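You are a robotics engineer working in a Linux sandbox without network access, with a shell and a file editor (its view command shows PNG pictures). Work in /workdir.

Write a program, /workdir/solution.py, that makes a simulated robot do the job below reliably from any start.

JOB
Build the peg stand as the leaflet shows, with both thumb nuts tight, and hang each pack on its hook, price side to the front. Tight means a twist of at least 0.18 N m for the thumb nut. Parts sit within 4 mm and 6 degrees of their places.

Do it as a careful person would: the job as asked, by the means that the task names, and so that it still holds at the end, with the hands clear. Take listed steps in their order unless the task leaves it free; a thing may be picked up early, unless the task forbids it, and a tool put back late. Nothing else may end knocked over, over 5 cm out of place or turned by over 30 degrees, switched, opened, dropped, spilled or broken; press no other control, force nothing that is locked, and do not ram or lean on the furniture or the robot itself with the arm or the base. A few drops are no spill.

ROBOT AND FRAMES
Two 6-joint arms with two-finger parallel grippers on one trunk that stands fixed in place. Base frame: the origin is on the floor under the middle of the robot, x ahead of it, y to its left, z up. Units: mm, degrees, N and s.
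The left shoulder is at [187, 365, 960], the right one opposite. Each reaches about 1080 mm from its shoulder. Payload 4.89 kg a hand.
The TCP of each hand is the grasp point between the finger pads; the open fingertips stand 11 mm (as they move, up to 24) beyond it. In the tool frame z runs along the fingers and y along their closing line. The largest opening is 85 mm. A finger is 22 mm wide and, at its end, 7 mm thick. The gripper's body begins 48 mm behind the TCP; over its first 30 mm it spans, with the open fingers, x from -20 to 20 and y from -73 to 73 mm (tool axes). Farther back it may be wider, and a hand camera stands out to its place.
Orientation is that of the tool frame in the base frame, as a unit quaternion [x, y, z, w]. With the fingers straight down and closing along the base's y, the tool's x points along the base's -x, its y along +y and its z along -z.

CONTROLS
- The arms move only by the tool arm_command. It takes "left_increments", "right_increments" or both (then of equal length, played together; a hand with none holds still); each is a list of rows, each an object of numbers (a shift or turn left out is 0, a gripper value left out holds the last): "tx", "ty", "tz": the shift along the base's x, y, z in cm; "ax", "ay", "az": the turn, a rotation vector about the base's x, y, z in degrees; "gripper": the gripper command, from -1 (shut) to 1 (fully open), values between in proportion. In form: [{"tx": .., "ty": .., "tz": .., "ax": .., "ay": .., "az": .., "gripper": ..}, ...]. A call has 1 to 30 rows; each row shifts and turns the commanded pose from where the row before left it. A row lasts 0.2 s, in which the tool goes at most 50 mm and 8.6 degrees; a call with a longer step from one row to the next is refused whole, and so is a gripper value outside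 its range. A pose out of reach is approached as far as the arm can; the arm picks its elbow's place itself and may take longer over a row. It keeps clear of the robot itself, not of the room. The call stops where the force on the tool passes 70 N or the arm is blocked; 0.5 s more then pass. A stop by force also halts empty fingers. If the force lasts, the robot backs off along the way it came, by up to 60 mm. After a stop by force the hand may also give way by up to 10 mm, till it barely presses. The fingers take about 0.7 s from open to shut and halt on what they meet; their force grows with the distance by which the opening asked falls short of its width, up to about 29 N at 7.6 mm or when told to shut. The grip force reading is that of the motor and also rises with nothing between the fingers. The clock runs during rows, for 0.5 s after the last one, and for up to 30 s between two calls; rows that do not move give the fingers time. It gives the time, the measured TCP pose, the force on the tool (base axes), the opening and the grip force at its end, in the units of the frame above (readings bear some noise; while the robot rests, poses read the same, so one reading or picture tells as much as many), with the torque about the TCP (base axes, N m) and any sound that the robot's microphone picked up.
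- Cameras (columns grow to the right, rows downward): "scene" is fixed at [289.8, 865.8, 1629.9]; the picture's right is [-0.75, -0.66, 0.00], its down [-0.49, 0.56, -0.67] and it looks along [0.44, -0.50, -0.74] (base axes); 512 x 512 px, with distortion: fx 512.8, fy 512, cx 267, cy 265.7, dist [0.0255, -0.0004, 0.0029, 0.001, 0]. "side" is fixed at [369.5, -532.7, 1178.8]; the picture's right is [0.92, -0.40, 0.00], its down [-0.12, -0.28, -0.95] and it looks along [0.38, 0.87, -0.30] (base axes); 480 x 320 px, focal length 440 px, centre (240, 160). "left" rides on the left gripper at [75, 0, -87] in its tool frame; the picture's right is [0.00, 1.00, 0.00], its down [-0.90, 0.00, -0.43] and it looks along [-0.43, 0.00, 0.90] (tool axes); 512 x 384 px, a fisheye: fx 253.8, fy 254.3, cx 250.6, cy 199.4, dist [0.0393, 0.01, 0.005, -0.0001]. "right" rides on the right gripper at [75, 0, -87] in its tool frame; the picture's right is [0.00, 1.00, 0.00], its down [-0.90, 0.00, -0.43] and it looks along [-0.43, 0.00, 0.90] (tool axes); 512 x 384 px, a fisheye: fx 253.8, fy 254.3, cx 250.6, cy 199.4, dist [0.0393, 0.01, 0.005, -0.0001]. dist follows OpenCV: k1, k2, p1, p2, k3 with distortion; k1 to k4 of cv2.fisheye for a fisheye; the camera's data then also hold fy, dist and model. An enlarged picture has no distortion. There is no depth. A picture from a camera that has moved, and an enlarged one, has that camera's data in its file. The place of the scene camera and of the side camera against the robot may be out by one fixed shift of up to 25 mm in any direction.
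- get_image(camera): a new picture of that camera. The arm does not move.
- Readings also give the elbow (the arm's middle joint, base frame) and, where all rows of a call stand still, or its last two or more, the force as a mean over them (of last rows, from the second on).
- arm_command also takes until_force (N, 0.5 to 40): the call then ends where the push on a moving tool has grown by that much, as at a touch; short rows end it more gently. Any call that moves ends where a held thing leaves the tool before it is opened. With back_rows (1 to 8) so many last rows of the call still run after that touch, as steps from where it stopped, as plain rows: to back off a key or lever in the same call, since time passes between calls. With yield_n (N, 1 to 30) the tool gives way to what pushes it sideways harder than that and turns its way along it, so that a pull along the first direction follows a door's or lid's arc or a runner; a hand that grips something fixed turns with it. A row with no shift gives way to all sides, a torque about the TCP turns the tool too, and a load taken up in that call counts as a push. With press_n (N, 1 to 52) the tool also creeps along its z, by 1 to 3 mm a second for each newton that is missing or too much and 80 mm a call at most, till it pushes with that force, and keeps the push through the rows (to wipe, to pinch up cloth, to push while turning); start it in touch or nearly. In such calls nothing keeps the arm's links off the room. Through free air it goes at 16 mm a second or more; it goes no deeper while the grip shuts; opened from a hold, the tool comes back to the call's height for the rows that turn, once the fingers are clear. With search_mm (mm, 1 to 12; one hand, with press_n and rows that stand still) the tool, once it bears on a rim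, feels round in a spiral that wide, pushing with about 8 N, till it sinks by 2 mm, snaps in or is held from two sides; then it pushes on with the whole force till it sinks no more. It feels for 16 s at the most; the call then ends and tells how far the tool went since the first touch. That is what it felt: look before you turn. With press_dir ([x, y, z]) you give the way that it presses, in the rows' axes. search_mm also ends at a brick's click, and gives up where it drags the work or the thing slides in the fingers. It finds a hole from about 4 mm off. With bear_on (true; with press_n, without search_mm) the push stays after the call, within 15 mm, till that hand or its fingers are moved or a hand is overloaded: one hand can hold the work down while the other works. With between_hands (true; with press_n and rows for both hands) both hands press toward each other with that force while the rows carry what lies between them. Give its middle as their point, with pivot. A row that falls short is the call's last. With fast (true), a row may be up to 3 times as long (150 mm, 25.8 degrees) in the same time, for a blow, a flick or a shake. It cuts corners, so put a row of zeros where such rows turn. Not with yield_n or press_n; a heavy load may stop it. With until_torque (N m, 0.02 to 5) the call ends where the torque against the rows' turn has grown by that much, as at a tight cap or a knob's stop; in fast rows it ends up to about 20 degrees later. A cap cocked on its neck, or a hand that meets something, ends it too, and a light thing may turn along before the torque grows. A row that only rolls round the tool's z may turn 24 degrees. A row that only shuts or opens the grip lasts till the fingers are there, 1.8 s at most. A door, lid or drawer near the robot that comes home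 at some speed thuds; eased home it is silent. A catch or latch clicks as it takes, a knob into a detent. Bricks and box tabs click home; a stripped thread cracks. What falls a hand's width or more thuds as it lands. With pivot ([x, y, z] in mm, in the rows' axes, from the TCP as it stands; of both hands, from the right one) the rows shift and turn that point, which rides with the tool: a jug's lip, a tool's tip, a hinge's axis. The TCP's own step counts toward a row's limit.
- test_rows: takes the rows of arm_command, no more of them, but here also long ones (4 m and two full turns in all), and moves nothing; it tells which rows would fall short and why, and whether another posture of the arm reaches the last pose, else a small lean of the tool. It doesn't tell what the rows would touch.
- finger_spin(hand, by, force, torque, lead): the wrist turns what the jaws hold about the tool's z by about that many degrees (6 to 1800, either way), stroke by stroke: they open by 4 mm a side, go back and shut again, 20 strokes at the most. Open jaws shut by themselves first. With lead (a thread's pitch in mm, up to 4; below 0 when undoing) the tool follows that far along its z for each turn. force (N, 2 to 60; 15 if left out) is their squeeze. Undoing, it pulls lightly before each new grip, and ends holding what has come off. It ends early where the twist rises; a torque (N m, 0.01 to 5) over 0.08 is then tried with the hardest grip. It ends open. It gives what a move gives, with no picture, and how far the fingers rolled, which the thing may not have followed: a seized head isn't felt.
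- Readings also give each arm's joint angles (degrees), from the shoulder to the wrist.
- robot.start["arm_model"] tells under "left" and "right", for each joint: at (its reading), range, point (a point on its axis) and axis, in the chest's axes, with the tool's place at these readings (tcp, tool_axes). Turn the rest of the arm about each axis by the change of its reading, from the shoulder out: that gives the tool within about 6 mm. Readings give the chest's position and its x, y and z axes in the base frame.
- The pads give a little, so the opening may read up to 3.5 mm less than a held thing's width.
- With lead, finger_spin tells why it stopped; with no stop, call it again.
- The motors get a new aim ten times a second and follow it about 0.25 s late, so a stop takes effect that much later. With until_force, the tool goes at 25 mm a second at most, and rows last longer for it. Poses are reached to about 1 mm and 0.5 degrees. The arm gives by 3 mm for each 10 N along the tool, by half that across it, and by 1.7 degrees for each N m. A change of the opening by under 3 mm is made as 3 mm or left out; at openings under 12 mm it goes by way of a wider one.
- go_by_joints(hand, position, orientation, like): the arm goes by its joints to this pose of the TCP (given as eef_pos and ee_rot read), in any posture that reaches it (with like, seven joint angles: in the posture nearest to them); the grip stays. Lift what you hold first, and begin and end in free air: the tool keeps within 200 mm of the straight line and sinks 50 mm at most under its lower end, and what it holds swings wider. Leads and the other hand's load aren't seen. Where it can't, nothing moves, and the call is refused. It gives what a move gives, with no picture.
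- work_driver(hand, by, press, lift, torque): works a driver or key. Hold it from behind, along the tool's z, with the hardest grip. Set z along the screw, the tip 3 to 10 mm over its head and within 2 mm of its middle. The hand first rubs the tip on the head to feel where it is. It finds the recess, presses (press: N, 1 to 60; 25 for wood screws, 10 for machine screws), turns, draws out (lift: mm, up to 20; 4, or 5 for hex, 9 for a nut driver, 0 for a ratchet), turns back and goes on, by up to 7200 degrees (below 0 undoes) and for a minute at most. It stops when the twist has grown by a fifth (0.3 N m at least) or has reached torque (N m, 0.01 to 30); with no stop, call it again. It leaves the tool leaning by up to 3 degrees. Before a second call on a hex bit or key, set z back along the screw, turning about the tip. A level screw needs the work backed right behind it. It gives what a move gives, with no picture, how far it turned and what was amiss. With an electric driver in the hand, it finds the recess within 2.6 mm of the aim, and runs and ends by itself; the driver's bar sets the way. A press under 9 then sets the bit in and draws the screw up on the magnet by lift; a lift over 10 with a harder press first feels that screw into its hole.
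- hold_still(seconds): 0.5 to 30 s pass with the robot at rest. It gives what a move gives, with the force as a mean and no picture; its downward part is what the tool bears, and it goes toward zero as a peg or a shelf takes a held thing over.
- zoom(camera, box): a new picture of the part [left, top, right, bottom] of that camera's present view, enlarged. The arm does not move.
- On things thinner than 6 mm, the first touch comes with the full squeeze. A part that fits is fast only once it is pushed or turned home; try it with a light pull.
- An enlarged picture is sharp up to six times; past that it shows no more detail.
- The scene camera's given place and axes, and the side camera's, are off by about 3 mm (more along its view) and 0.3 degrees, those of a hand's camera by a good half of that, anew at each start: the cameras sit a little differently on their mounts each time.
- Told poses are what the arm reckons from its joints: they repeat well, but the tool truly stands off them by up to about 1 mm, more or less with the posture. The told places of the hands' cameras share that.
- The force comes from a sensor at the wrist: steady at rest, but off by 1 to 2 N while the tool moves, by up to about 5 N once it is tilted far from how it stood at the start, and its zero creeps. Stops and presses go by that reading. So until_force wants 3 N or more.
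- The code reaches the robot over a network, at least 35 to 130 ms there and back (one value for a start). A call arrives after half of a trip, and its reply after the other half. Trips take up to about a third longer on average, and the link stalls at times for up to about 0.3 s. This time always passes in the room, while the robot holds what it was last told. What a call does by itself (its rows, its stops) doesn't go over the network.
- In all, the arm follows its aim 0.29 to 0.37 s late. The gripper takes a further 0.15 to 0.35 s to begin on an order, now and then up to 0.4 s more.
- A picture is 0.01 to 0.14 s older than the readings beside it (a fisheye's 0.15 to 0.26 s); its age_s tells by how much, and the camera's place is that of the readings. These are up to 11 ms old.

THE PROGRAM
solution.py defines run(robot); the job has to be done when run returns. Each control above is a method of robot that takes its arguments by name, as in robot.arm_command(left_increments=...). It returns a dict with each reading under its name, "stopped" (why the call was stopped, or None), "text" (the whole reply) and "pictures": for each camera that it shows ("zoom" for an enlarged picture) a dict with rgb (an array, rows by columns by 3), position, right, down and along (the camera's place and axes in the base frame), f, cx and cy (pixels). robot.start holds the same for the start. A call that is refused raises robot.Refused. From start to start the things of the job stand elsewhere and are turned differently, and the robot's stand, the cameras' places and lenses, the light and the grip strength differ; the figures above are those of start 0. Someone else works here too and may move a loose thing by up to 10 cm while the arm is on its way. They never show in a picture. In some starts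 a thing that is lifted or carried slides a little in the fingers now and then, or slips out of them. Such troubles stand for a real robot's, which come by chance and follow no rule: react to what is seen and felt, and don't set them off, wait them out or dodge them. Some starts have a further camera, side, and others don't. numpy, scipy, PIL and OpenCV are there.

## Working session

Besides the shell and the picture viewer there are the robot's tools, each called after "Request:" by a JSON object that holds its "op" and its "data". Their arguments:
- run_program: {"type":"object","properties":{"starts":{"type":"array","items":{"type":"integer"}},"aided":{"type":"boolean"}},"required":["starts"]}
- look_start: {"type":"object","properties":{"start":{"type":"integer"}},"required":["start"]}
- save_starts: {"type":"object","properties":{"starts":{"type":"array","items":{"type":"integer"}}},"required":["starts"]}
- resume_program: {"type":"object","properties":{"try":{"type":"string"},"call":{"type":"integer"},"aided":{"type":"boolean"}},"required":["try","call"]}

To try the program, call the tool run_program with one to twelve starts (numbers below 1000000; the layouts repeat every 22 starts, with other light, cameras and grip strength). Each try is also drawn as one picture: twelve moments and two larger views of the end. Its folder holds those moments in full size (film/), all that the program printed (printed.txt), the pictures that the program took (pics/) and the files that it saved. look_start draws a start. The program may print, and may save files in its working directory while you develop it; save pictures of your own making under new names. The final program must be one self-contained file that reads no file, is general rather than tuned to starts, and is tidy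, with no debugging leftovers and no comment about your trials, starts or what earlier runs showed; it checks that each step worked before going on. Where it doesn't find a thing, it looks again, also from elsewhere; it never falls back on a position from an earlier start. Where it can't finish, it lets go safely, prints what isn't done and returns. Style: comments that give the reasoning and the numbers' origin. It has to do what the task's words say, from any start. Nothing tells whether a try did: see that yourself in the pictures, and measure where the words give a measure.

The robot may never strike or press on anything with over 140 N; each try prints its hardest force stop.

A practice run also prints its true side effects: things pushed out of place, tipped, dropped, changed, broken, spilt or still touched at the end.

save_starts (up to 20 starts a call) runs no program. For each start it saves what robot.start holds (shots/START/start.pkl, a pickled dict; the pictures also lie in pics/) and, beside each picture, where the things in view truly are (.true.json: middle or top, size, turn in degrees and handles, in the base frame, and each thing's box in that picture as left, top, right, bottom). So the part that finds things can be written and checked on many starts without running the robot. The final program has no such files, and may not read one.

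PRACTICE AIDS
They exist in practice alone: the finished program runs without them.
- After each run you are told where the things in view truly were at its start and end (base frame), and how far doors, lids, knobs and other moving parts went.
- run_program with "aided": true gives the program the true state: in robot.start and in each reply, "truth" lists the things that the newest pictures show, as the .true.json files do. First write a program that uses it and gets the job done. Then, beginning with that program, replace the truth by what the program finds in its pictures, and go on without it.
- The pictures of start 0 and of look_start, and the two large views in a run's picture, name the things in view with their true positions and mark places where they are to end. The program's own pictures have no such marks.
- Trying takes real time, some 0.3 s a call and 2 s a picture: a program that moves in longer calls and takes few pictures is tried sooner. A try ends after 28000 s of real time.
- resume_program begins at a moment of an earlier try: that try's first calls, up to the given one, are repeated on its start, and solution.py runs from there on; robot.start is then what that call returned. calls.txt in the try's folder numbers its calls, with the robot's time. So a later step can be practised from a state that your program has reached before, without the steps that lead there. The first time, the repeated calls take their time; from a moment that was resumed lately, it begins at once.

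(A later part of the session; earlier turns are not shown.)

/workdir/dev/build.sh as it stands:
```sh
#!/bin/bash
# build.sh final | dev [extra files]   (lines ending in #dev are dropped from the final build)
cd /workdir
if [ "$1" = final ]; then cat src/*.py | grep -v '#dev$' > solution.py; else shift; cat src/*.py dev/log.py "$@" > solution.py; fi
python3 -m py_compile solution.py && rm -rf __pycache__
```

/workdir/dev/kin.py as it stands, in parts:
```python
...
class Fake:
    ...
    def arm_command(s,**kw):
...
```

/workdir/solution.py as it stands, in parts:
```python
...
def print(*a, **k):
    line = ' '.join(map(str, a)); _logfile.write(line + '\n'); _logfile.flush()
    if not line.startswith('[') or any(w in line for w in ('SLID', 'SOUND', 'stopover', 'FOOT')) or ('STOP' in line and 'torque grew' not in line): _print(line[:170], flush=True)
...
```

```bash
cd /workdir && cat src/80_*.py; cat dev/log.py dev/inject.py dev/quiet.py
```

```text
# ----------------------------------------------------------------------------------------------
# The job.
# ----------------------------------------------------------------------------------------------

BACK = shift(0, 0, -60)     # from a grasp back along the tool into free air
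# N m: the twist that is tried on a nut, about as much as the fingers hold, and the twist that it
# then has to withstand, a tenth more than is asked.
FIRM, TIGHT = 0.3, 0.2
PATIENCE = 6                # setbacks after which a seat is given up
# A picture that shows nothing of what is expected can upset the arithmetic too.
SETBACKS = (Trouble, ValueError, IndexError)


class Job(Workplace):

    # -- planning

    def way_out(self, seat, grasp, part, tool):
        """The tool's poses that draw a part, both given by their poses, into free air."""
        for hook in [other.part for other in self.seats if other.kind is HOOKS and other.part]:
            x, y, z = apply(inverse(hook.pose), place(part))
            if seat.kind.shape is PACK and PRONG_TIP[0] < x < 0 and np.hypot(y, z - PRONG_Z) < 10:
                return [shift(hook.at(*point) - place(part)) @ tool for point in
                        [(max(x, PRONG_BEND[0]), 0, PRONG_Z), *THREADING[2::-1]]]
        # Only an upright part can stand in something; any other just has to clear the holders.
        # A rough grasp is mostly made under the rail, with little room overhead.
        lift = 8 if grasp.rough else max(20, (seat.entry + 8) * (abs(part[2, 2]) > 0.95))
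        low = apply(part, seat.kind.shape.skin)[:, 2].min() + lift - self.foot.pose[2, 3]
        lifted = raised(tool, lift)
        return [lifted, lifted @ shift(0, 0, -max(0, 55 - low) / max(0.5, -tool[2, 2]))]

    def free_spots(self, body, poses):
        """Stops on the free strip of board before the foot, for the body in each resting pose."""
        for rest, yaw in itertools.product(poses, range(0, 360, 45)):
            for aside in (-40, 50, -130, 130, -220):
                pose = self.foot.pose @ shift(-163, aside, 0) @ turn(Z, yaw) @ rest
                skin = apply(pose, body.shape.skin)
                if all(other.gap(skin, 9) > 4 for other in self.bodies(body)):
                    yield Stop([raised(pose, 70), pose], self.set_down)
                    break

    def plan(self, seat, body):
        """The grasp and the stop for the first leg of the body's easiest way into the seat, in as
        few legs as may be. The body is given that one of its like poses that goes with them."""
        arm, shape, start = self.arm, body.shape, Stop([body.pose])
        goal = Stop(seat.way_in(), self.hang if shape is PACK
                    else functools.partial(self.lower_into, seat), final=True)
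        holders, obstacles = Body(HOLDERS, self.foot.pose), [Body(TABLE, self.foot.pose),
                                                             *self.bodies(body)]

        @functools.cache
        def spins(stop, grasp):
            """The part's like turns with which the tool doesn't point up, each after a cost that
            grows with the wrist's twist, the cheapest first."""
            tools = {spin: stop.way[-1] @ turn(Z, spin) @ grasp.pose
                     for spin in range(0, 360, max(seat.kind.symmetry, 30))}
            return sorted((np.linalg.norm(rotation_between(DOWN, tool)) / 4, spin)
                          for spin, tool in tools.items() if tool[2, 2] < 0.05)

        @functools.cache
        def spin_at(stop, grasp):
            """The first of those with which the hand gets in and out, or None."""
            hand = hand_shape(grasp.opening).skin
            for _, spin in spins(stop, grasp):
                *way, tool = [pose @ turn(Z, spin) @ grasp.pose for pose in stop.way]
                if (all(other.gap(apply(tool, hand), 2) > 0.5 for other in obstacles)
                        and holders.gap(apply(tool @ BACK, hand), 2) > -8):
                    out = way[::-1] or self.way_out(seat, grasp, body.pose, tool)
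                    if arm.room_at([tool @ BACK, tool, *out], obstacles, grasp.opening).min() > 0.5:
                        return spin
            return None

        def leg(*ends, choice=GRASPS[shape]):
            """The cost of the easiest grasp that serves at both stops, and that grasp."""
            costs = {grasp: grasp.cost + 150 * seat.failed[grasp]
                     + sum(spins(end, grasp)[0][0] for end in ends)
                     for grasp in choice if all(spins(end, grasp) for end in ends)}
            return next(((costs[grasp], grasp) for grasp in sorted(costs, key=costs.get)
                         if all(spin_at(end, grasp) is not None for end in ends)), (np.inf, None))

        def options():
            """Ever longer ways: the stops that the first leg may lead to, each with the cost from
            there on, and the grasps to choose from."""
            to_go = {goal: 0}
            yield to_go, GRASPS[shape]
            stopovers = [Stop([pose @ twin for pose in goal.way], goal.bring)
                         for twin in WRONG_WAY_ROUND.get(shape, ())]
            stopovers += self.free_spots(body, LAID_DOWN[shape])
            for _ in range(2 * any(spin_at(start, grasp) is not None for grasp in GRASPS[shape])):
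                costs = {stop: min((leg(stop, nearer)[0] + cost for nearer, cost in to_go.items()),
                                   default=np.inf) for stop in stopovers}
                to_go = {stop: cost for stop, cost in costs.items() if np.isfinite(cost)}
                yield to_go, GRASPS[shape]
            # A part that leans on something or lies behind the stand is just moved, as it is, to
            # where it can lie free. Each setback brings other pinches.
            yield (dict.fromkeys(self.free_spots(body, [resting(shape, body.pose[2, :3])]), 0),
                   [*rough_grasps(body, 11 * seat.setbacks)])

        for to_go, choice in options():
            legs = {stop: leg(start, stop, choice=choice) for stop in to_go}
            stop = min(legs, key=lambda stop: legs[stop][0] + to_go[stop], default=None)
            if stop and (grasp := legs[stop][1]):
                log('plan', 'stopover' * (stop is not goal), choice.index(grasp), legs[stop][0], to_go[stop], stop.way[-1], 'ROUGH' * (choice is not GRASPS[shape]))  #dev
                spin, errand = spin_at(start, grasp), stop.turned(spin_at(stop, grasp))
                body.pose = body.pose @ turn(Z, spin)
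                return grasp, errand
        raise Trouble(f"the hand cannot take the {seat.kind.name} as it lies")

    # -- handling

    def take(self, seat, body, views):
        arm, name = self.arm, seat.kind.name
        grasp, errand = self.plan(seat, body)
        self.travel(body.pose @ grasp.pose @ BACK, grasp.opening)
        # The last look comes right before the grasp, in case the part was moved meanwhile.
        view, others = arm.look(body.middle, body.shape.radius + 10), self.bodies(body)
        refined = seat.kind.body(body.pose, 1)
        for reach in (8, 4):
            fit([*views, view], [refined], others=others, reach=reach)
        still_there = fit([view], [Body(body.shape, refined.pose)], others=others)
        log('hover', still_there, err(refined))  #dev
        snap('hover', [view], [refined], others)  #dev
        if still_there < 0.3:
            self.loose[seat.kind].remove(body)
            raise Trouble(f"the {name} is no longer where it was")
        body.pose, arm.grasp, tool = refined.pose, grasp, refined.pose @ grasp.pose
        seat.failed[grasp] += 1     # till it has lifted the part
        arm.move(tool @ BACK @ shift(0, 0, 15))
        if arm.feel(tool, force=5):
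            raise Trouble(f"the fingers met something on their way to the {name}")
        arm.grip(0)
        log('gripped', arm.opening, tool)  #dev
        if not arm.gripping:
            raise Trouble(f"the fingers did not close on the {name}")
        load = Body(body.shape, inverse(arm.pose) @ body.pose)
        way = self.way_out(seat, grasp, body.pose, arm.aim)
        if arm.feel(*way, force=15):
            raise Trouble(f"the {name} is caught")
        seat.failed[grasp] -= 1
        self.loose[seat.kind].remove(body)
        arm.load, seat.errand, seat.origin = load, errand, body.pose

    def holding_at(self, pose):
        """The tool's pose that brings its load to this one."""
        return pose @ inverse(self.arm.load.pose)

    def lower_into(self, seat, way):
        """Lower the load into the seat. Where it stands on a rim, try again a little aside."""
        arm, home = self.arm, way[-1]
        self.travel(self.holding_at(way[0]))
        self.call_helper()
        self.measure_load(seat.mouth)
        # 10 mm to spare either way: a slide along a plain part is hard to see.
        arm.move(self.holding_at(raised(home, seat.entry + 10)), step=15)
        self.measure_load(seat.mouth)

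        def peck(miss):
            """Press the load down this far aside; tell how far it stays above its place."""
            target = shift(*miss, 0) @ home
            arm.move(self.holding_at(raised(target, seat.entry + 10)), step=10)
            if not arm.feel(self.holding_at(raised(target, -10)), force=5, step=2.5):
                raise Trouble(f"the {seat.name} meets nothing where it should sit")
            log('peck', np.array(miss, float), arm.held.pose[2, 3] - home[2, 3], arm.reading('wrist_force'))  #dev
            return arm.held.pose[2, 3] - home[2, 3]

        short = {}
        for miss in [(0, 0)] + [(radius * np.cos(angle), radius * np.sin(angle))
                                for radius in (1, 2) for angle in np.radians(range(0, 360, 60))]:
            short[miss] = peck(miss)
            if short[miss] < seat.play:
                return
        # It may have slid in the fingers unseen. If it goes in deep enough to stay there, it is
        # let go, and the look at it afterwards decides.
        if peck(min(short, key=short.get)) > seat.entry - 18:
            raise Trouble(f"the {seat.name} does not go home")

    def hang(self, way):
        """Thread the held pack onto a prong."""
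        arm, hole = self.arm, (0, 0, -30)
        self.travel(self.holding_at(shift(0.8 * (place(way[0]) - place(way[1]))) @ way[0]))
        self.call_helper()
        self.measure_load(hole)
        for _ in range(3):
            arm.move(self.holding_at(way[0]), step=10)
            self.measure_load(hole)
            arm.move(self.holding_at(way[0]), step=10)
            if not arm.feel(*map(self.holding_at, way[1:-1]), force=4, step=2.5):
                self.measure_load(hole)
                arm.move(self.holding_at(way[-1]), step=2)
                return
        raise Trouble("the pack does not go onto the prong")

    def set_down(self, way):
        self.travel(self.holding_at(way[0]))
        self.arm.feel(self.holding_at(raised(way[-1], -12)), force=4)

    def let_go(self, seat):
        """Open and draw back. The part counts as loose till it is seen to sit in its seat."""
        arm, body = self.arm, self.arm.held
        arm.grip(arm.grasp.opening)
        arm.load = arm.grasp = seat.errand = None
        body.merit = 1.0
        self.put_first(seat.kind, body)
        arm.move(arm.aim @ BACK, step=12)
        self.park(self.helper)

    def tighten(self, seat):
        """Run the nut down in strokes over the whole range of the wrist, then twist it tight."""
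        arm, grasp, down = self.arm, Grasp(GRASPS[NUT][0].pose, 30, 38), raised(seat.where(),
                                                                                -NUT_TRAVEL)
        tool, lowest = shift(place(seat.part.pose)) @ grasp.pose, (down @ grasp.pose)[2, 3]
        self.travel(raised(tool, 30), grasp.opening)
        arm.grasp = grasp
        if arm.feel(tool, force=5):
            raise Trouble("the fingers met something on their way to the thumb nut")
        for _ in range(10):     # the thread takes six or seven
            arm.roll(165 - arm.joints[-1])
            arm.grip(0)
            if not arm.gripping:
                raise Trouble("the fingers did not close on the thumb nut")
            runs_free = arm.roll(-330, min(PITCH * 330 / 360, arm.aim[2, 3] - lowest), until_torque=0.1)
            log('stroke', arm.opening, arm.joints[-1], place(arm.pose), arm.reading('wrist_force'), arm.reading('grasp_force'))  #dev
            arm.grip(grasp.opening)
            if not runs_free:
                break
        arm.twist(FIRM)
        log('twisted', arm.joints[-1], arm.opening)  #dev
        if not arm.twist(TIGHT):
            raise Trouble(f"the {seat.name} does not get tight")
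        arm.move(arm.aim @ BACK, step=20)
        arm.grasp = None
        for other in self.seats:        # the twist swings the rail and the other post a little
            other.stale = other.part is not None
        self.review(seat.base[0])
        seat.part.pose = down
        if not self.check(seat) or seat.part.pose[2, 3] > down[2, 3] + 3:
            raise Trouble(f"the {seat.name} is not down on the rail")

    # -- one seat after the other

    def review(self, seat):
        """Measure a part anew. If it has left its seat it is to be fetched again, unless that
        cannot be since something rests on it."""
        if not self.check(seat) and not any(other.part for other in self.seats if seat in other.base):
            self.put_first(seat.kind, seat.part)
            seat.part, seat.done = None, False
            raise Trouble(f"the {seat.name} does not sit right")

    def fill(self, seat):
        if self.upset and not seat.errand:
            self.resurvey(seat)
        for other in (*seat.base, seat):
            if other.stale and not seat.errand:
                self.review(other)
        for _ in range(4):      # legs of the part's way
            if seat.part:
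                break
            if not seat.errand:
                body, views = self.locate(seat)
                if seat.holds(body):
                    seat.part = self.loose[seat.kind].pop(0)
                    break
                self.take(seat, body, views)
            errand = seat.errand
            errand.bring(errand.way)
            self.let_go(seat)
            if errand.final:
                seat.part = self.loose[seat.kind].pop(0)
                self.review(seat)
        if not seat.part:
            raise Trouble(f"the {seat.kind.name} does not come to lie so that it can be put in")
        if seat.kind is NUTS:
            self.tighten(seat)
        seat.done = True

    def recover(self, seat):
        """Bring the hand into free air. A part that it still holds is given a second try, and
        after that is put back, to begin afresh."""
        arm = self.arm
        arm.send([{}] * 3)
        arm.resync()
        log('recover', arm.pose, arm.opening, bool(seat.errand), fallen(seat))  #dev
        if seat.errand and not arm.gripping:
            arm.load = seat.errand = None
        if arm.grasp and not seat.errand:
            arm.grip(arm.grasp.opening)
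        if arm.grasp and not self.free(arm.aim):
            arm.withdraw(self.way_out(seat, arm.grasp, arm.held.pose, arm.aim) if seat.errand
                         else [arm.aim @ BACK], self.obstacles(arm))
        arm.grasp = arm.grasp if seat.errand else None
        self.park(self.helper)
        if seat.errand and seat.setbacks % 2 == 0:
            seat.failed[arm.grasp] += 1
            self.set_down([raised(seat.origin, 70), seat.origin])
            self.let_go(seat)

    def set_back(self, seat, trouble):
        """Note a setback and recover from it; whatever was touched may have moved."""
        print(f"{seat.name}: {trouble}")
        trace(trouble)  #dev
        seat.setbacks += 1
        self.strays.add(seat.kind)
        self.upset = True
        for other in self.seats:
            other.stale = other.part is not None
        for _ in range(3):
            try:
                return self.recover(seat)
            except SETBACKS as further:
                print(f"{seat.name}: {further}")
                trace(further)  #dev
        raise Trouble("the hand does not get free")

    def next_seat(self):
        """The first seat that is still to be filled; at last, the packs that may have been
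        knocked off since they were hung."""
        seats = [seat for seat in self.seats if seat.setbacks < PATIENCE and seat.ready]
        return next(itertools.chain((seat for seat in seats if not seat.done),
                                    (seat for seat in seats if seat.stale and seat.kind.shape is PACK)),
                    None)

    def build(self):
        while seat := self.next_seat():
            try:
                self.fill(seat)
            except SETBACKS as trouble:
                self.set_back(seat, trouble)
            checkpoint(self)  #dev

    def finish(self):
        """Lower what the hand still holds till it rests on something, and take the hands away."""
        arm = self.arm
        arm.resync()
        for seat in self.seats:
            if seat.errand:
                arm.feel(raised(arm.aim, self.foot.pose[2, 3] - arm.aim[2, 3]), force=4)
                self.let_go(seat)
        self.park(self.helper)
        self.park(arm)


def attempt(step):
    """Do a step; tell if it came to its end."""
    try:
        step()
    except SETBACKS as trouble:
        print(trouble)
        trace(trouble)  #dev
        return False
    return True


def run(robot):
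    job = Job(robot)
    if any(attempt(job.prepare) for _ in range(3)):
        checkpoint(job)  #dev
        attempt(job.build)
    attempt(job.finish)
    left = [seat.name for seat in job.seats if not seat.done] if job.seats else ["the whole job"]
    print("Not done: " + ", ".join(left) if left else "The stand is built and the packs are hung.")


# ---- dev logging
import time as _time
_DEV = {'link': None, 'calls': 0, 'n': 0}
np.set_printoptions(precision=1, suppress=True, linewidth=200)
def _fmt(a):
    if isinstance(a, (float, np.floating)): return f'{a:.2f}'
    if isinstance(a, np.ndarray) and a.shape == (4, 4):
        return f"{place(a)}r{Rotation.from_matrix(a[:3,:3]).as_rotvec(degrees=True)}"
    return str(a)
def log(*a):
    link = _DEV['link']
    t = link.readings.get('clock', 0) if link else 0
    print(f"[{_DEV['calls']} {t:.0f}s]", *map(_fmt, a), flush=True)
_call = Link.call
def _logged_call(self, control, **arguments):
    _DEV['link'] = self; _DEV['calls'] += 1
    reply = _call(self, control, **arguments)
    if reply.get('stopped') and 'as much as was asked' not in reply['stopped']: log('STOP', reply['stopped'][:200])
    for line in reply.get('text', '').splitlines():
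        if any(w in line.lower() for w in ('sound', 'thud', 'click', 'crack', 'microphone')): log('SOUND', line[:200])
    return reply
Link.call = _logged_call
_NAMES = {id(POST): 'post', id(RAIL): 'rail', id(NUT): 'nut', id(HOOK): 'hook', id(PACK): 'pack', id(FOOT): 'foot', id(BAR): 'bar'}
def err(body):
    link = _DEV['link']; T = [t for t in (link.readings.get('truth') or []) if _NAMES[id(body.shape)] in t['name'].split() and 'centre' in t] if link else []
    if not T: return f'{body.middle} m{body.merit:.2f} s{body.support:.2f}'
    t = min(T, key=lambda t: np.linalg.norm(body.middle - t['centre']))
    return f"{body.middle} m{body.merit:.2f} s{body.support:.2f} t{angle_between(axis_of(body.pose, 2), Z):.0f}/{t.get('tilt')} err{body.at(*_MID.get(id(body.shape), body.shape.middle)) - t['centre']}"
def snap(name, views, bodies, others=()):
    ims = []
    for v in views:
        im = (255 * (v.rgb / 255.) ** 0.65).astype(np.uint8)
        for b in bodies:
            loc, n = v.edges(b, [o for o in (*bodies, *others) if o is not b], 6)
            for p in v.project(apply(b.pose, loc)):
                cv2.circle(im, tuple(np.round(p * 16).astype(int)), 10, (0, 255, 0), -1, cv2.LINE_AA, 4)
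        ims.append(cv2.copyMakeBorder(im, 0, 512 - im.shape[0], 0, 512 - im.shape[1], cv2.BORDER_CONSTANT))
    import pickle
    pack = lambda b: (_NAMES.get(id(b.shape)) or getattr(b.shape, 'opening', 85), b.pose, b.guess, b.slack, b.pivot)
    pickle.dump(dict(views=[(v.told, v.focal, v.mount.pose, v.mount.grey, [pack(b) for b in v.blockers]) for v in views], bodies=[pack(b) for b in bodies], others=[pack(b) for b in others if b not in bodies],
                     truth=_DEV['link'].readings.get('truth')), open(f"o{_DEV['calls']:04d}_{name.replace(' ', '_')}.pkl", 'wb'))
    if ims: cv2.imwrite(f"o{_DEV['calls']:04d}_{name.replace(' ', '_')}.jpg", np.hstack(ims)[..., ::-1])
def checkpoint(job):
    import pickle
    bodies = lambda bs: [(b.pose, b.merit) for b in bs]
    st = dict(foot=job.foot.pose, mounts=[(a.mount.pose, a.mount.grey) for a in (job.arm, job.helper)], model=job.link.readings['arm_model'], order=[s.kind.name.split()[0] for s in job.seats[-3:]], bars=[b.pose for b in job.bars],
              board=(job.board.pose, place(job.board.shape.solids[0].pose), job.board.shape.solids[0].half), strays=[k.name for k in job.strays], surveys=job.surveys,
              loose={k.name: bodies(bs) for k, bs in job.loose.items()},
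              seats={s.name: (s.part and s.part.pose, s.done, s.stale, s.setbacks) for s in job.seats})
    if not job.arm.load: pickle.dump(st, open(f"state{_DEV['calls']:04d}.pkl", 'wb')); log('checkpoint')
def trace(e):
    if not isinstance(e, Trouble):
        import traceback; print('TRACE', ' < '.join(f"{f.name}:{f.line}"[:70] for f in traceback.extract_tb(e.__traceback__)[::-1][:3]))
def fallen(seat):
    return [([int(v) for v in t['centre']], t['yaw'], t['tilt']) for t in _DEV['link'].readings.get('truth') or [] if 'yaw' in t and _NAMES[id(seat.kind.shape)] in t['name'].split()]
_hand_shape = hand_shape
def hand_shape(opening):
    shape = _hand_shape(opening); shape.opening = opening
    return shape
_MID = {id(POST): (0, 0, 105.5), id(NUT): (0, 0, 9)}
def load_state(job, st):
    K = {k.name: k for k in SUPPLY}
    job.foot = Body(FOOT, st['foot']); job.bars = [Body(BAR, p) for p in st.get('bars', [])]; job.seats = plan_stand(job.foot, st['order']); job.surveys = st.get('surveys', 1)
    pose, mid, half = st.get('board', (st['foot'], (-65, 0, 125), (160, 440, 125)))
    job.board = Body(Shape([Solid(shift(mid), half)], spacing=400), pose); job.strays = {K[n] for n in st.get('strays', [])}
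    for a, (p, g) in zip((job.arm, job.helper), st['mounts']): a.mount.pose, a.mount.grey = p, g
    if isinstance(st['loose'], dict): job.loose = {K[n]: [_merited(Body(K[n].shape, p), m) for p, m in bs] for n, bs in st['loose'].items()}
    else:
        for n, p, _ in st['loose']: job.loose.setdefault(K[n], []).append(Body(K[n].shape, p))
    for s in job.seats:
        if s.name in st['seats']:
            p, s.done, s.stale, s.setbacks = (*st['seats'][s.name], False, 0)[:4]; s.part = None if p is None else Body(s.kind.shape, p)
    return job
def restore(robot, blob, calls):
    import pickle, base64
    st = pickle.loads(base64.b64decode(blob)); _DEV['calls'] = calls
    robot.start['arm_model'] = st['model']
    job = Job(robot); _DEV['link'] = job.link
    return load_state(job, st)
def _merited(b, m):
    b.merit = m
    return b
_T0, DEV_LIMIT = _time.time(), 1500
_limited_call = Link.call
def _call_in_time(self, control, **arguments):
    if _time.time() - _T0 > DEV_LIMIT: raise RuntimeError('dev time limit')
    return _limited_call(self, control, **arguments)
Link.call = _call_in_time
# dev: practise the recovery by letting parts fall on the way (never in the final program)
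DROP_CHANCE = {POST: 1.0, RAIL: 1.0, NUT: 0.6, HOOK: 0.8, PACK: 0.8}
_DROP = {'phase': None, 'rng': None, 'done': set()}
_take, _send = Job.take, Arm.send
def _take_with_drop(self, seat, body, views):
    if _DROP['rng'] is None: _DROP['rng'] = np.random.default_rng(int(_time.time() * 1000) % 2**31)
    rng = _DROP['rng']; _DROP['phase'] = None
    if seat.name not in _DROP['done']:
        _DROP['done'].add(seat.name)
        if rng.random() < DROP_CHANCE[seat.kind.shape]:
            _DROP['phase'] = 0 if rng.random() < 0.3 else 1; _DROP['shut'] = False; _DROP['share'] = rng.uniform(0.25, 1)
    try: return _take(self, seat, body, views)
    except Trouble:
        _DROP['phase'] = None
        raise
def _send_with_drop(self, rows, **options):
    if _DROP['phase'] is not None and self.side == 'left':
        moving = [i for i, r in enumerate(rows) if 'tx' in r]
        if not moving and rows[0].get('gripper') == -1: _DROP['shut'] = True
        elif moving and _DROP['shut']:
            if _DROP['phase'] == 0:
                k = min(int(_DROP['share'] * len(moving)), len(moving) - 1); _DROP['phase'] = None
                rows = [dict(r) for r in rows[:k + 3]] + [{}] * 2; rows[k]['gripper'] = self.command_for(self.grasp.width + 14)
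                _send(self, rows[:30]); reply = _send(self, [{'gripper': -1.0}])
                print('INJECTED drop at', place(self.pose).round())
                return dict(reply, stopped='stopped: the held thing left the tool')
            _DROP['phase'] -= 1
    return _send(self, rows, **options)
Job.take, Arm.send = _take_with_drop, _send_with_drop
# dev: the full log goes to log.txt; printed.txt gets only what is notable
_logfile = open('log.txt', 'w')
_print = print
def print(*a, **k):
    line = ' '.join(map(str, a)); _logfile.write(line + '\n'); _logfile.flush()
    if not line.startswith('[') or any(w in line for w in ('SLID', 'SOUND', 'stopover', 'FOOT')) or ('STOP' in line and 'torque grew' not in line): _print(line[:170], flush=True)
```

```bash
cd /workdir && ls runs && dev/build.sh final && wc solution.py && grep -n "log(\|snap(\|trace(\|checkpoint(" solution.py; awk 'length > 100' solution.py | wc -l
```

```text
002_start0
003_start1
003_start6
004_start0
005_start4
006_start4
007_start4
008_start4
009_start4
010_start0
010_start1
010_start6
011_start1
011_start10
011_start2
011_start3
011_start5
011_start6
011_start7
011_start9
012_start2
013_start2
014_start2
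015_start2
016_start2
017_start2
018_start0
018_start1
018_start3
018_start4
018_start5
018_start6
019_start22
019_start24
019_start25
019_start26
019_start27
019_start29
019_start30
019_start31
019_start32
019_start33
020_start1
020_start22
020_start3
020_start5
020_start6
021_start22
022_start22
023_start3
024_start3
025_start2
025_start22
025_start3
025_start7
026_start4
026_start8
027_start8
027_start9
  2132  13074 106062 solution.py
204:        pieces = list(self.fixed_points(1.25 ** round(np.log(spacing) / np.log(1.25))))
516:    red, green, blue = np.log(cv2.GaussianBlur(balanced, (0, 0), 1.0) + 6).transpose(2, 0, 1)
15
```

Request:
{"op": "run_program", "data": {"starts": [0]}}

```text
start 0: the program ran to its end; ended at 1327 s after 572 calls; force stops 0; side effects: none; picture: runs/028_start0/film.png
truly, at the start (base frame, mm): stand post middle [710.0, 700.0, 854.0], turned -90.0 degrees; stand post middle [710.0, 610.0, 854.0], turned -90.0 degrees; notched rail middle [704.0, 438.0, 761.0], turned 93.0 degrees; display hook middle [861.0, 745.0, 781.0], turned -90.0 degrees; tea infuser pack middle [855.0, 68.0, 805.0], turned -90.0 degrees; display hook middle [861.0, 670.0, 781.0], turned -90.0 degrees; bottle stopper pack middle [855.0, -19.0, 805.0], turned -90.0 degrees; display hook middle [861.0, 595.0, 781.0], turned -90.0 degrees; oil pourer pack middle [855.0, 155.0, 805.0], turned -90.0 degrees; thumb nut middle [715.0, 130.0, 758.0], turned -90.0 degrees; thumb nut middle [715.0, 45.0, 758.0], turned -90.0 degrees; tea towel middle [773.0, -147.0, 780.0], its own corners [[745.0, -114.0, 745.0], [868.0, -192.0, 745.0], [837.0, -108.0, 745.0], [672.0, -121.0, 745.0]], 17% lying open; blue towel tub middle [790.0, -165.0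, 767.0], turned -90.0 degrees
truly, at the end (base frame, mm): stand post middle [860.0, 240.0, 860.0], turned -92.0 degrees; stand post middle [860.0, 500.0, 860.0], turned -92.0 degrees; notched rail middle [860.0, 369.0, 942.0], turned -90.0 degrees; display hook middle [826.0, 295.0, 943.0], turned -90.0 degrees; tea infuser pack middle [827.0, 444.0, 886.0], turned -90.0 degrees; display hook middle [826.0, 369.0, 943.0], turned -90.0 degrees; bottle stopper pack middle [826.0, 369.0, 886.0], turned -90.0 degrees; display hook middle [826.0, 444.0, 943.0], turned -90.0 degrees; oil pourer pack middle [826.0, 295.0, 886.0], turned -90.0 degrees; thumb nut middle [860.0, 500.0, 964.0], turned -110.0 degrees; thumb nut middle [860.0, 240.0, 964.0], turned -112.0 degrees
right thumb nut: the right thumb nut does not go home
right thumb nut: the right thumb nut does not go home
The stand is built and the packs are hung.
```

View /workdir/runs/028_start0/film.png

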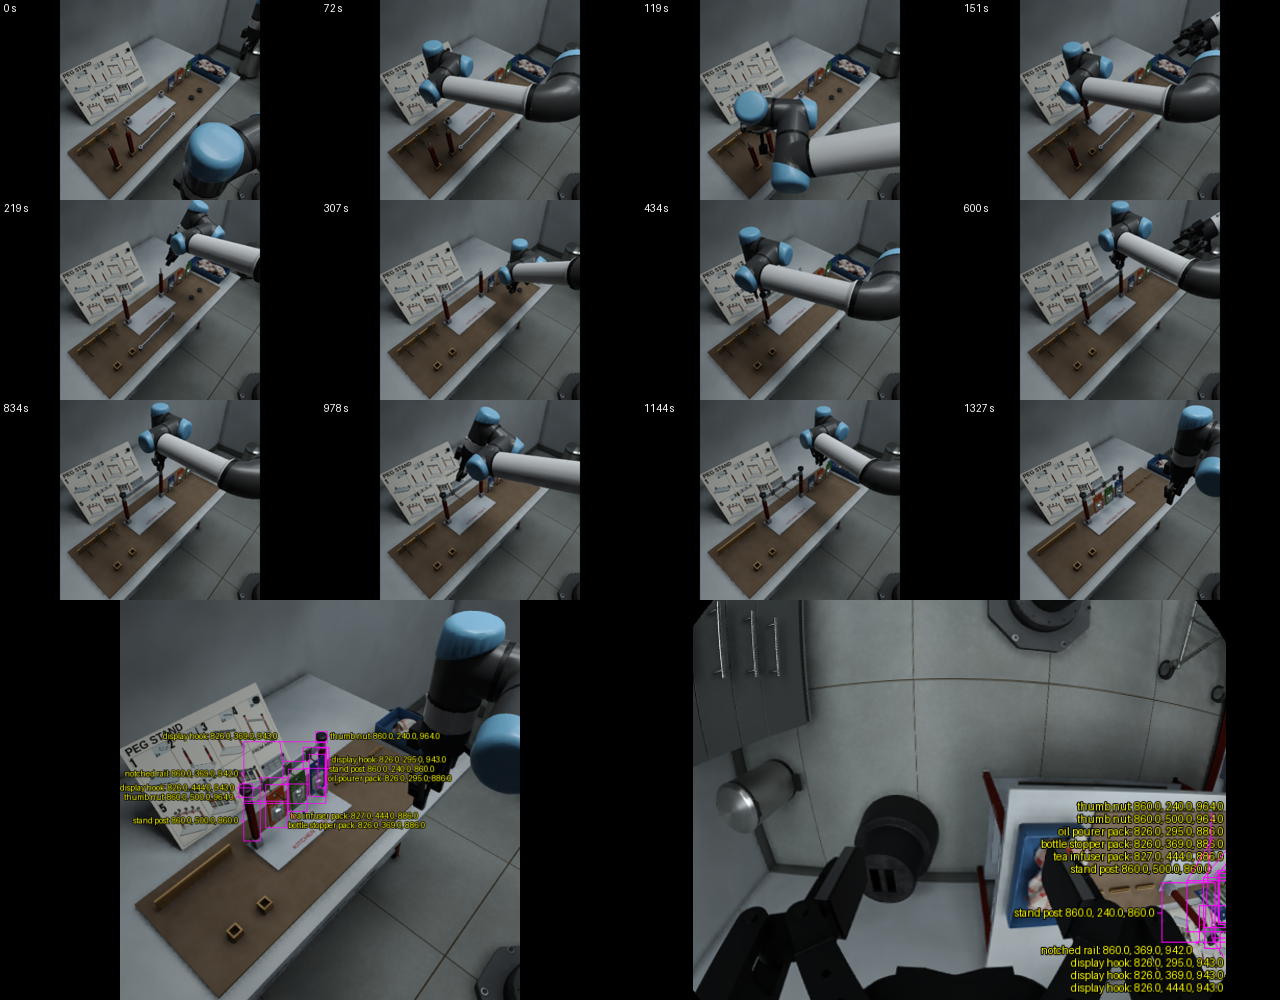

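```bash
cd /workdir && ls runs/028_start0 runs/028_start0/pics | head -30; ls runs/028_start0/pics | wc -l; sed -n 1,5p runs/028_start0/calls.txt; grep -n "" runs/028_start0/calls.txt | sed -n 195,330p | cut -c1-160
```

```text
runs/028_start0:
calls.txt
film
film.png
pics
printed.txt
solution.py

runs/028_start0/pics:
000_left.json
000_left.png
000_right.json
000_right.png
000_scene.json
000_scene.png
000_side.json
000_side.png
005_left.json
005_left.png
009_zoom.json
009_zoom.png
012_zoom.json
012_zoom.png
016_zoom.json
016_zoom.png
019_zoom.json
019_zoom.png
023_zoom.json
023_zoom.png
026_zoom.json
360
1 3.2 s arm_command
2 6.6 s arm_command
3 9.4 s arm_command
4 9.6 s get_image
5 11.4 s arm_command
195:195 453.7 s arm_command
196:196 453.9 s zoom
197:197 457.6 s arm_command
198:198 457.8 s zoom
199:199 461.9 s arm_command
200:200 462.1 s zoom
201:201 465.8 s arm_command
202:202 466.0 s zoom
203:203 470.8 s arm_command
204:204 470.9 s zoom
205:205 474.6 s arm_command
206:206 474.8 s zoom
207:207 478.9 s arm_command
208:208 479.1 s zoom
209:209 482.9 s arm_command
210:210 483.1 s zoom
211:211 487.6 s arm_command
212:212 487.8 s zoom
213:213 491.5 s arm_command
214:214 491.6 s zoom
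215:215 495.3 s arm_command
216:216 495.5 s zoom
217:217 497.4 s arm_command
218:218 500.6 s arm_command
219:219 502.9 s arm_command
220:220 506.5 s arm_command
221:221 510.3 s arm_command
222:222 514.3 s arm_command
223:223 514.5 s zoom
224:224 514.9 s zoom
225:225 515.1 s zoom
226:226 518.0 s arm_command
227:227 518.1 s zoom
228:228 518.3 s zoom
229:229 520.9 s arm_command
230:230 522.7 s arm_command
231:231 524.3 s arm_command
232:232 526.2 s arm_command
233:233 527.9 s arm_command
234:234 529.8 s arm_command
235:235 531.4 s arm_command
236:236 533.3 s arm_command
237:237 534.9 s arm_command
238:238 536.8 s arm_command
239:239 538.4 s arm_command
240:240 540.3 s arm_command
241:241 541.9 s arm_command
242:242 543.9 s arm_command
243:243 545.5 s arm_command
244:244 547.4 s arm_command
245:245 549.0 s arm_command
246:246 550.9 s arm_command
247:247 552.5 s arm_command
248:248 554.3 s arm_command
249:249 555.8 s arm_command
250:250 557.8 s arm_command
251:251 559.4 s arm_command
252:252 561.3 s arm_command
253:253 562.9 s arm_command
254:254 564.8 s arm_command
255:255 566.4 s arm_command
256:256 568.3 s arm_command
257:257 569.7 s arm_command
258:258 571.7 s arm_command
259:259 575.7 s arm_command
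260:260 577.2 s arm_command
261:261 581.2 s arm_command
262:262 581.4 s zoom
263:263 581.9 s zoom
264:264 582.0 s zoom
265:265 584.8 s arm_command
266:266 584.9 s zoom
267:267 585.1 s zoom
268:268 587.6 s arm_command
269:269 589.3 s arm_command
270:270 590.9 s arm_command
271:271 592.9 s arm_command
272:272 594.5 s arm_command
273:273 596.2 s arm_command
274:274 597.8 s arm_command
275:275 599.7 s arm_command
276:276 601.3 s arm_command
277:277 603.1 s arm_command
278:278 604.7 s arm_command
279:279 606.6 s arm_command
280:280 608.2 s arm_command
281:281 610.1 s arm_command
282:282 611.6 s arm_command
283:283 613.6 s arm_command
284:284 615.2 s arm_command
285:285 617.1 s arm_command
286:286 618.7 s arm_command
287:287 620.6 s arm_command
288:288 622.2 s arm_command
289:289 624.1 s arm_command
290:290 625.9 s arm_command
291:291 628.1 s arm_command
292:292 629.9 s arm_command
293:293 631.7 s arm_command
294:294 633.3 s arm_command
295:295 635.1 s arm_command
296:296 636.5 s arm_command
297:297 638.5 s arm_command
298:298 642.6 s arm_command
299:299 646.5 s arm_command
300:300 651.1 s arm_command
301:301 652.5 s arm_command
302:302 655.1 s arm_command
303:303 658.6 s arm_command
304:304 660.2 s arm_command
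305:305 660.4 s zoom
306:306 663.1 s arm_command
307:307 664.1 s arm_command
308:308 664.2 s zoom
309:309 666.4 s arm_command
310:310 667.4 s arm_command
311:311 667.6 s zoom
312:312 670.2 s arm_command
313:313 671.2 s arm_command
314:314 671.4 s zoom
315:315 674.1 s arm_command
316:316 675.1 s arm_command
317:317 675.2 s zoom
318:318 677.5 s arm_command
319:319 678.5 s arm_command
320:320 678.6 s zoom
321:321 710.8 s arm_command
322:322 710.9 s zoom
323:323 714.7 s arm_command
324:324 714.8 s zoom
325:325 719.0 s arm_command
326:326 719.1 s zoom
327:327 722.9 s arm_command
328:328 723.0 s zoom
329:329 727.7 s arm_command
330:330 727.8 s zoom
```

```bash
cd /workdir && ls runs/028_start0/pics | grep png | sed -n 75,125p | tr '\n' ' '; cat mont.py; cat dev/res.sh
```

```text
246_zoom.png 248_zoom.png 250_zoom.png 252_zoom.png 260_zoom.png 261_zoom.png 262_zoom.png 264_zoom.png 265_zoom.png 301_zoom.png 302_zoom.png 303_zoom.png 305_zoom.png 306_zoom.png 346_zoom.png 349_zoom.png 353_zoom.png 356_zoom.png 359_zoom.png 362_zoom.png 365_zoom.png 367_zoom.png 369_zoom.png 371_zoom.png 373_zoom.png 375_zoom.png 377_zoom.png 385_zoom.png 386_zoom.png 387_zoom.png 389_zoom.png 390_zoom.png 397_zoom.png 399_zoom.png 437_zoom.png 439_zoom.png 441_zoom.png 443_zoom.png 445_zoom.png 447_zoom.png 450_zoom.png 452_zoom.png 454_zoom.png 461_zoom.png 462_zoom.png 463_zoom.png 465_zoom.png 466_zoom.png 474_zoom.png 476_zoom.png 478_zoom.png import sys
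from PIL import Image, ImageDraw
def mont(out, files, cols=2, scale=1.0, label=True):
    ims=[Image.open(f).convert('RGB') for f in files]
    ims=[i.resize((int(i.width*scale),int(i.height*scale)),Image.LANCZOS) for i in ims]
    w=max(i.width for i in ims); h=max(i.height for i in ims)
    rows=(len(ims)+cols-1)//cols
    M=Image.new('RGB',(w*cols,h*rows))
    d=ImageDraw.Draw(M)
    for k,i in enumerate(ims):
        M.paste(i,((k%cols)*w,(k//cols)*h))
        if label: d.text(((k%cols)*w+3,(k//cols)*h+3),'/'.join(files[k].split('/')[-3:]).replace('/pics',''),fill=(255,255,0))
    M.save(out)
if __name__=='__main__':
    mont(sys.argv[1], sys.argv[4:], int(sys.argv[2]), float(sys.argv[3]))
#!/bin/bash
# res.sh RUNDIR CALL < body : dev build whose run() restores the checkpoint and runs the (indented) body with `job`
cd /workdir
{ echo "def run(robot):"; echo "    job = restore(robot, '$(base64 -w0 runs/$1/state$(printf %04d $2).pkl)', $2)"; cat; } > /tmp/res.py
dev/build.sh dev /tmp/res.py
```

```bash
cd /workdir && P=runs/028_start0/pics; python3 mont.py v/a.png 4 0.62 $P/{242,244,246,248,250,252,260,261,262,264,265,301,386,387,389,390}_zoom.png
```

```text
Traceback (most recent call last):
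  File "/workdir/mont.py", line 15, in <module>
    mont(sys.argv[1], sys.argv[4:], int(sys.argv[2]), float(sys.argv[3]))
    ~~~~^^^^^^^^^^^^^^^^^^^^^^^^^^^^^^^^^^^^^^^^^^^^^^^^^^^^^^^^^^^^^^^^^
  File "/workdir/mont.py", line 4, in mont
    ims=[Image.open(f).convert('RGB') for f in files]
         ~~~~~~~~~~^^^
FileNotFoundError: [Errno 2] No such file or directory: 'runs/028_start0/pics/242_zoom.png'
```

View /workdir/v/a.png

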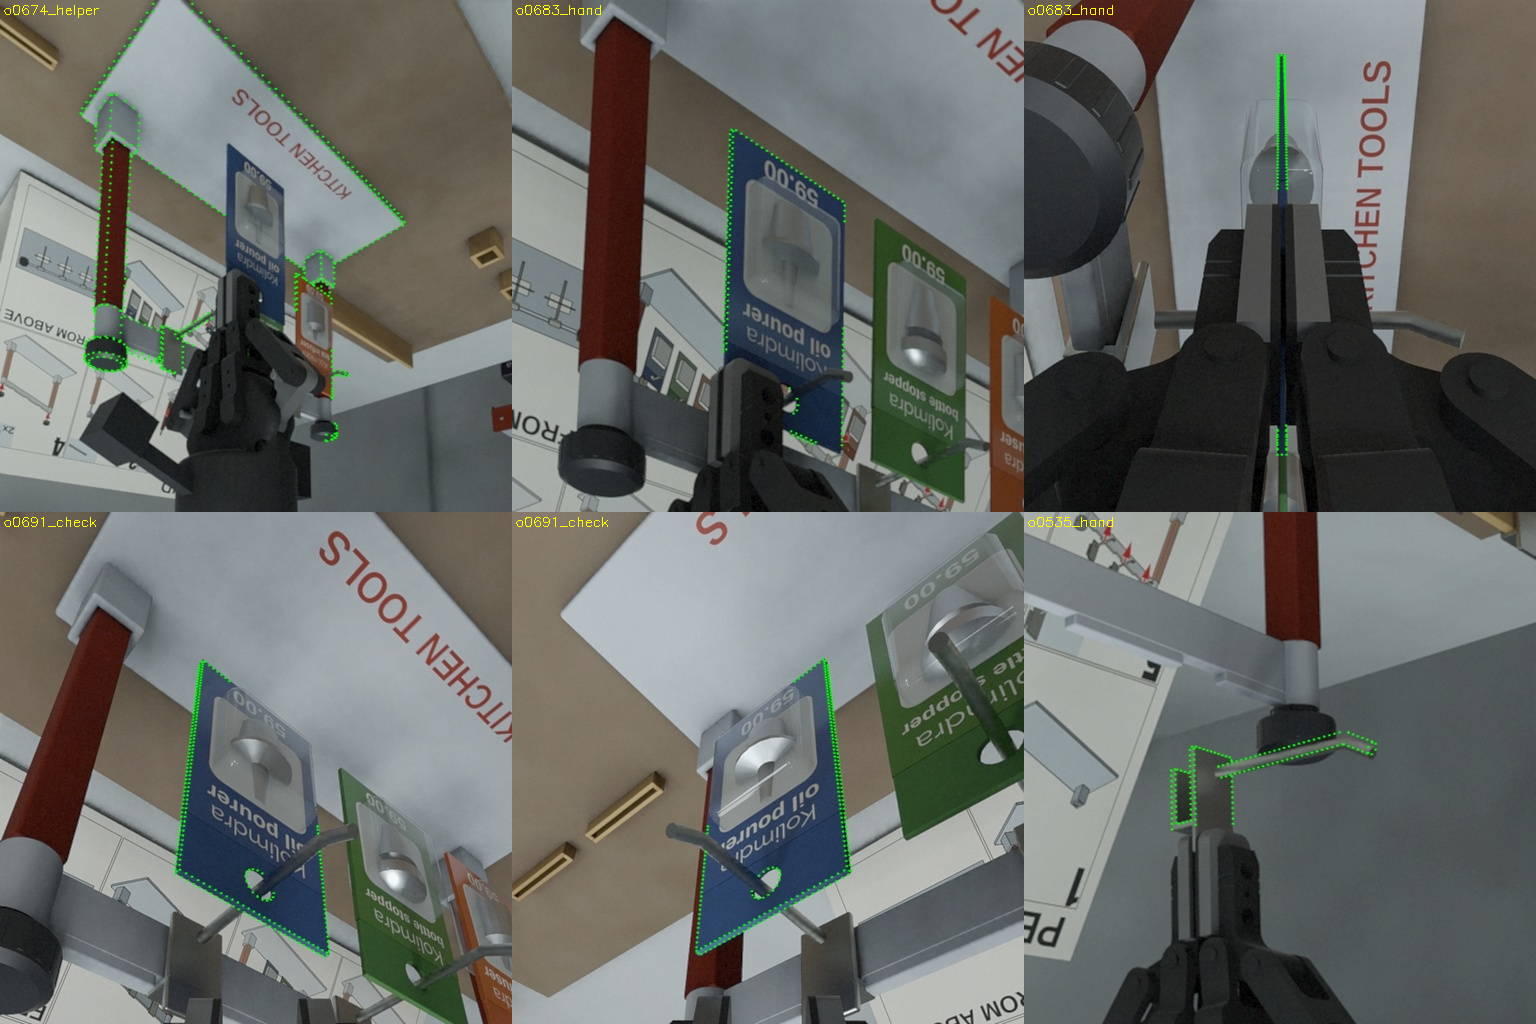

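```bash
cd /workdir && P=runs/028_start0/pics; ls $P | grep png | sed -n 64,76p | tr '\n' ' '; python3 mont.py v/a.png 4 0.62 $P/{246,248,250,252,260,261,262,264,265,301,302,303,386,387,389,390}_zoom.png
```

```text
179_zoom.png 180_zoom.png 188_zoom.png 190_zoom.png 230_zoom.png 233_zoom.png 235_zoom.png 237_zoom.png 239_zoom.png 241_zoom.png 243_zoom.png 246_zoom.png 248_zoom.png 
```

View /workdir/v/a.png

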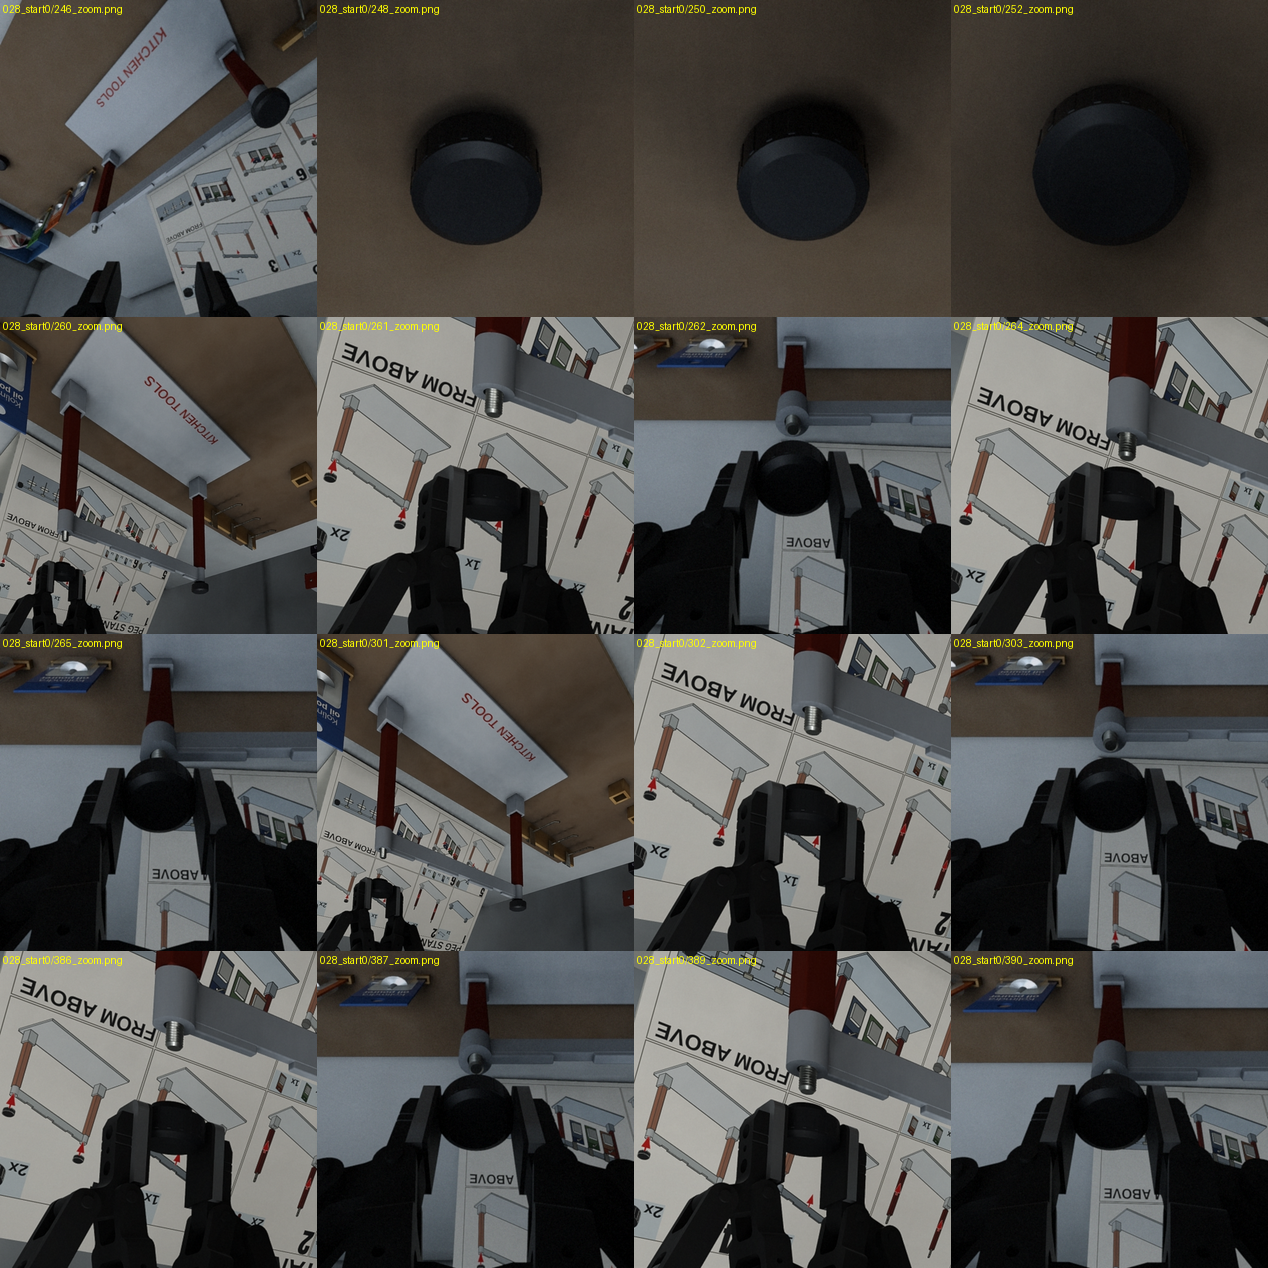

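```bash
cd /workdir && cp solution.py /tmp/final_028.py && cat > /tmp/res.py <<'E'
def run(robot):
    def show(r):
        print(r['left_eef_pos'], r['left_ee_rot'], r['left_wrist_force'], r['left_width'], r.get('stopped'))
        for t in r.get('truth') or []:
            if 'nut' in t['name'] or 'post' in t['name'] or 'rail' in t['name']: print('   ', t['name'], t.get('centre'), t.get('yaw'), t.get('tilt'))
    show(robot.start)
    r = robot.get_image(camera='right'); show(r)
    r = robot.arm_command(left_increments=[{'tz': -0.25}] * 10, until_force=5); show(r)
    r = robot.get_image(camera='right'); show(r)
    r = robot.arm_command(left_increments=[{'tz': -0.1}] * 10, until_force=5); show(r)
    r = robot.get_image(camera='right'); show(r)
E
dev/build.sh dev /tmp/res.py
```

```text
(no output)
```

Request:
{"op": "resume_program", "data": {"try": "028_start0", "call": 229, "aided": true}}

```text
start 0: the program crashed; ended at 521 s after 1 calls; force stops 0; side effects: ps nut is still touched; picture: runs/029_start0/film.png
truly, at the start (base frame, mm): stand post middle [710.0, 700.0, 854.0], turned -90.0 degrees; stand post middle [710.0, 610.0, 854.0], turned -90.0 degrees; notched rail middle [704.0, 438.0, 761.0], turned 93.0 degrees; display hook middle [861.0, 745.0, 781.0], turned -90.0 degrees; tea infuser pack middle [855.0, 68.0, 805.0], turned -90.0 degrees; display hook middle [861.0, 670.0, 781.0], turned -90.0 degrees; bottle stopper pack middle [855.0, -19.0, 805.0], turned -90.0 degrees; display hook middle [861.0, 595.0, 781.0], turned -90.0 degrees; oil pourer pack middle [855.0, 155.0, 805.0], turned -90.0 degrees; thumb nut middle [715.0, 130.0, 758.0], turned -90.0 degrees; thumb nut middle [715.0, 45.0, 758.0],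 turned -90.0 degrees; tea towel middle [773.0, -147.0, 780.0], its own corners [[745.0, -114.0, 745.0], [868.0, -192.0, 745.0], [837.0, -108.0, 745.0], [672.0, -121.0, 745.0]], 17% lying open; blue towel tub middle [790.0, -165.0, 767.0], turned -90.0 degrees
truly, at the end (base frame, mm): stand post middle [860.0, 240.0, 861.0], turned -90.0 degrees; stand post middle [860.0, 500.0, 860.0], turned -92.0 degrees; notched rail middle [861.0, 369.0, 943.0], turned -90.0 degrees; display hook middle [861.0, 745.0, 781.0], turned -90.0 degrees; tea infuser pack middle [855.0, 68.0, 805.0], turned -90.0 degrees; display hook middle [861.0, 670.0, 781.0], turned -90.0 degrees; bottle stopper pack middle [855.0, -19.0, 805.0], turned -90.0 degrees; display hook middle [861.0, 595.0, 781.0], turned -90.0 degrees; oil pourer pack middle [855.0, 155.0, 805.0], turned -90.0 degrees; thumb nut middle [860.0, 500.0, 964.0], turned -110.0 degrees; thumb nut middle [864.0, 240.0, 982.0], turned -90.0 degrees; stand foot middle [823.0, 370.0, 769.0], turned -90.0 degrees; brown work board middle [795.0, 370.0, 764.0], turned -90.0 degrees; peg stand leaflet middle [1092.0, 426.0, 873.0], turned -92.0 degrees
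[864.0, 239.7, 1000.8] [0.001, 1.0, 0.003, 0.002] [-0.1, 0.1, -0.2] 30.0 None
    stand post [860.0, 240.0, 861.0] -90.0 0
    stand post [860.0, 500.0, 860.0] -92.0 0
    notched rail [861.0, 369.0, 943.0] -90.0 0
    thumb nut [860.0, 500.0, 964.0] -110.0 0
    thumb nut [864.0, 240.0, 982.0] -90.0 1
Traceback (most recent call last):
  File "solution.py", line 2258, in run
    r = robot.get_image(camera='right'); show(r)
                                         ~~~~^^^
  File "solution.py", line 2254, in show
    print(r['left_eef_pos'], r['left_ee_rot'], r['left_wrist_force'], r['left_width'], r.get('stopped'))
          ~^^^^^^^^^^^^^^^^
KeyError: 'left_eef_pos'
```

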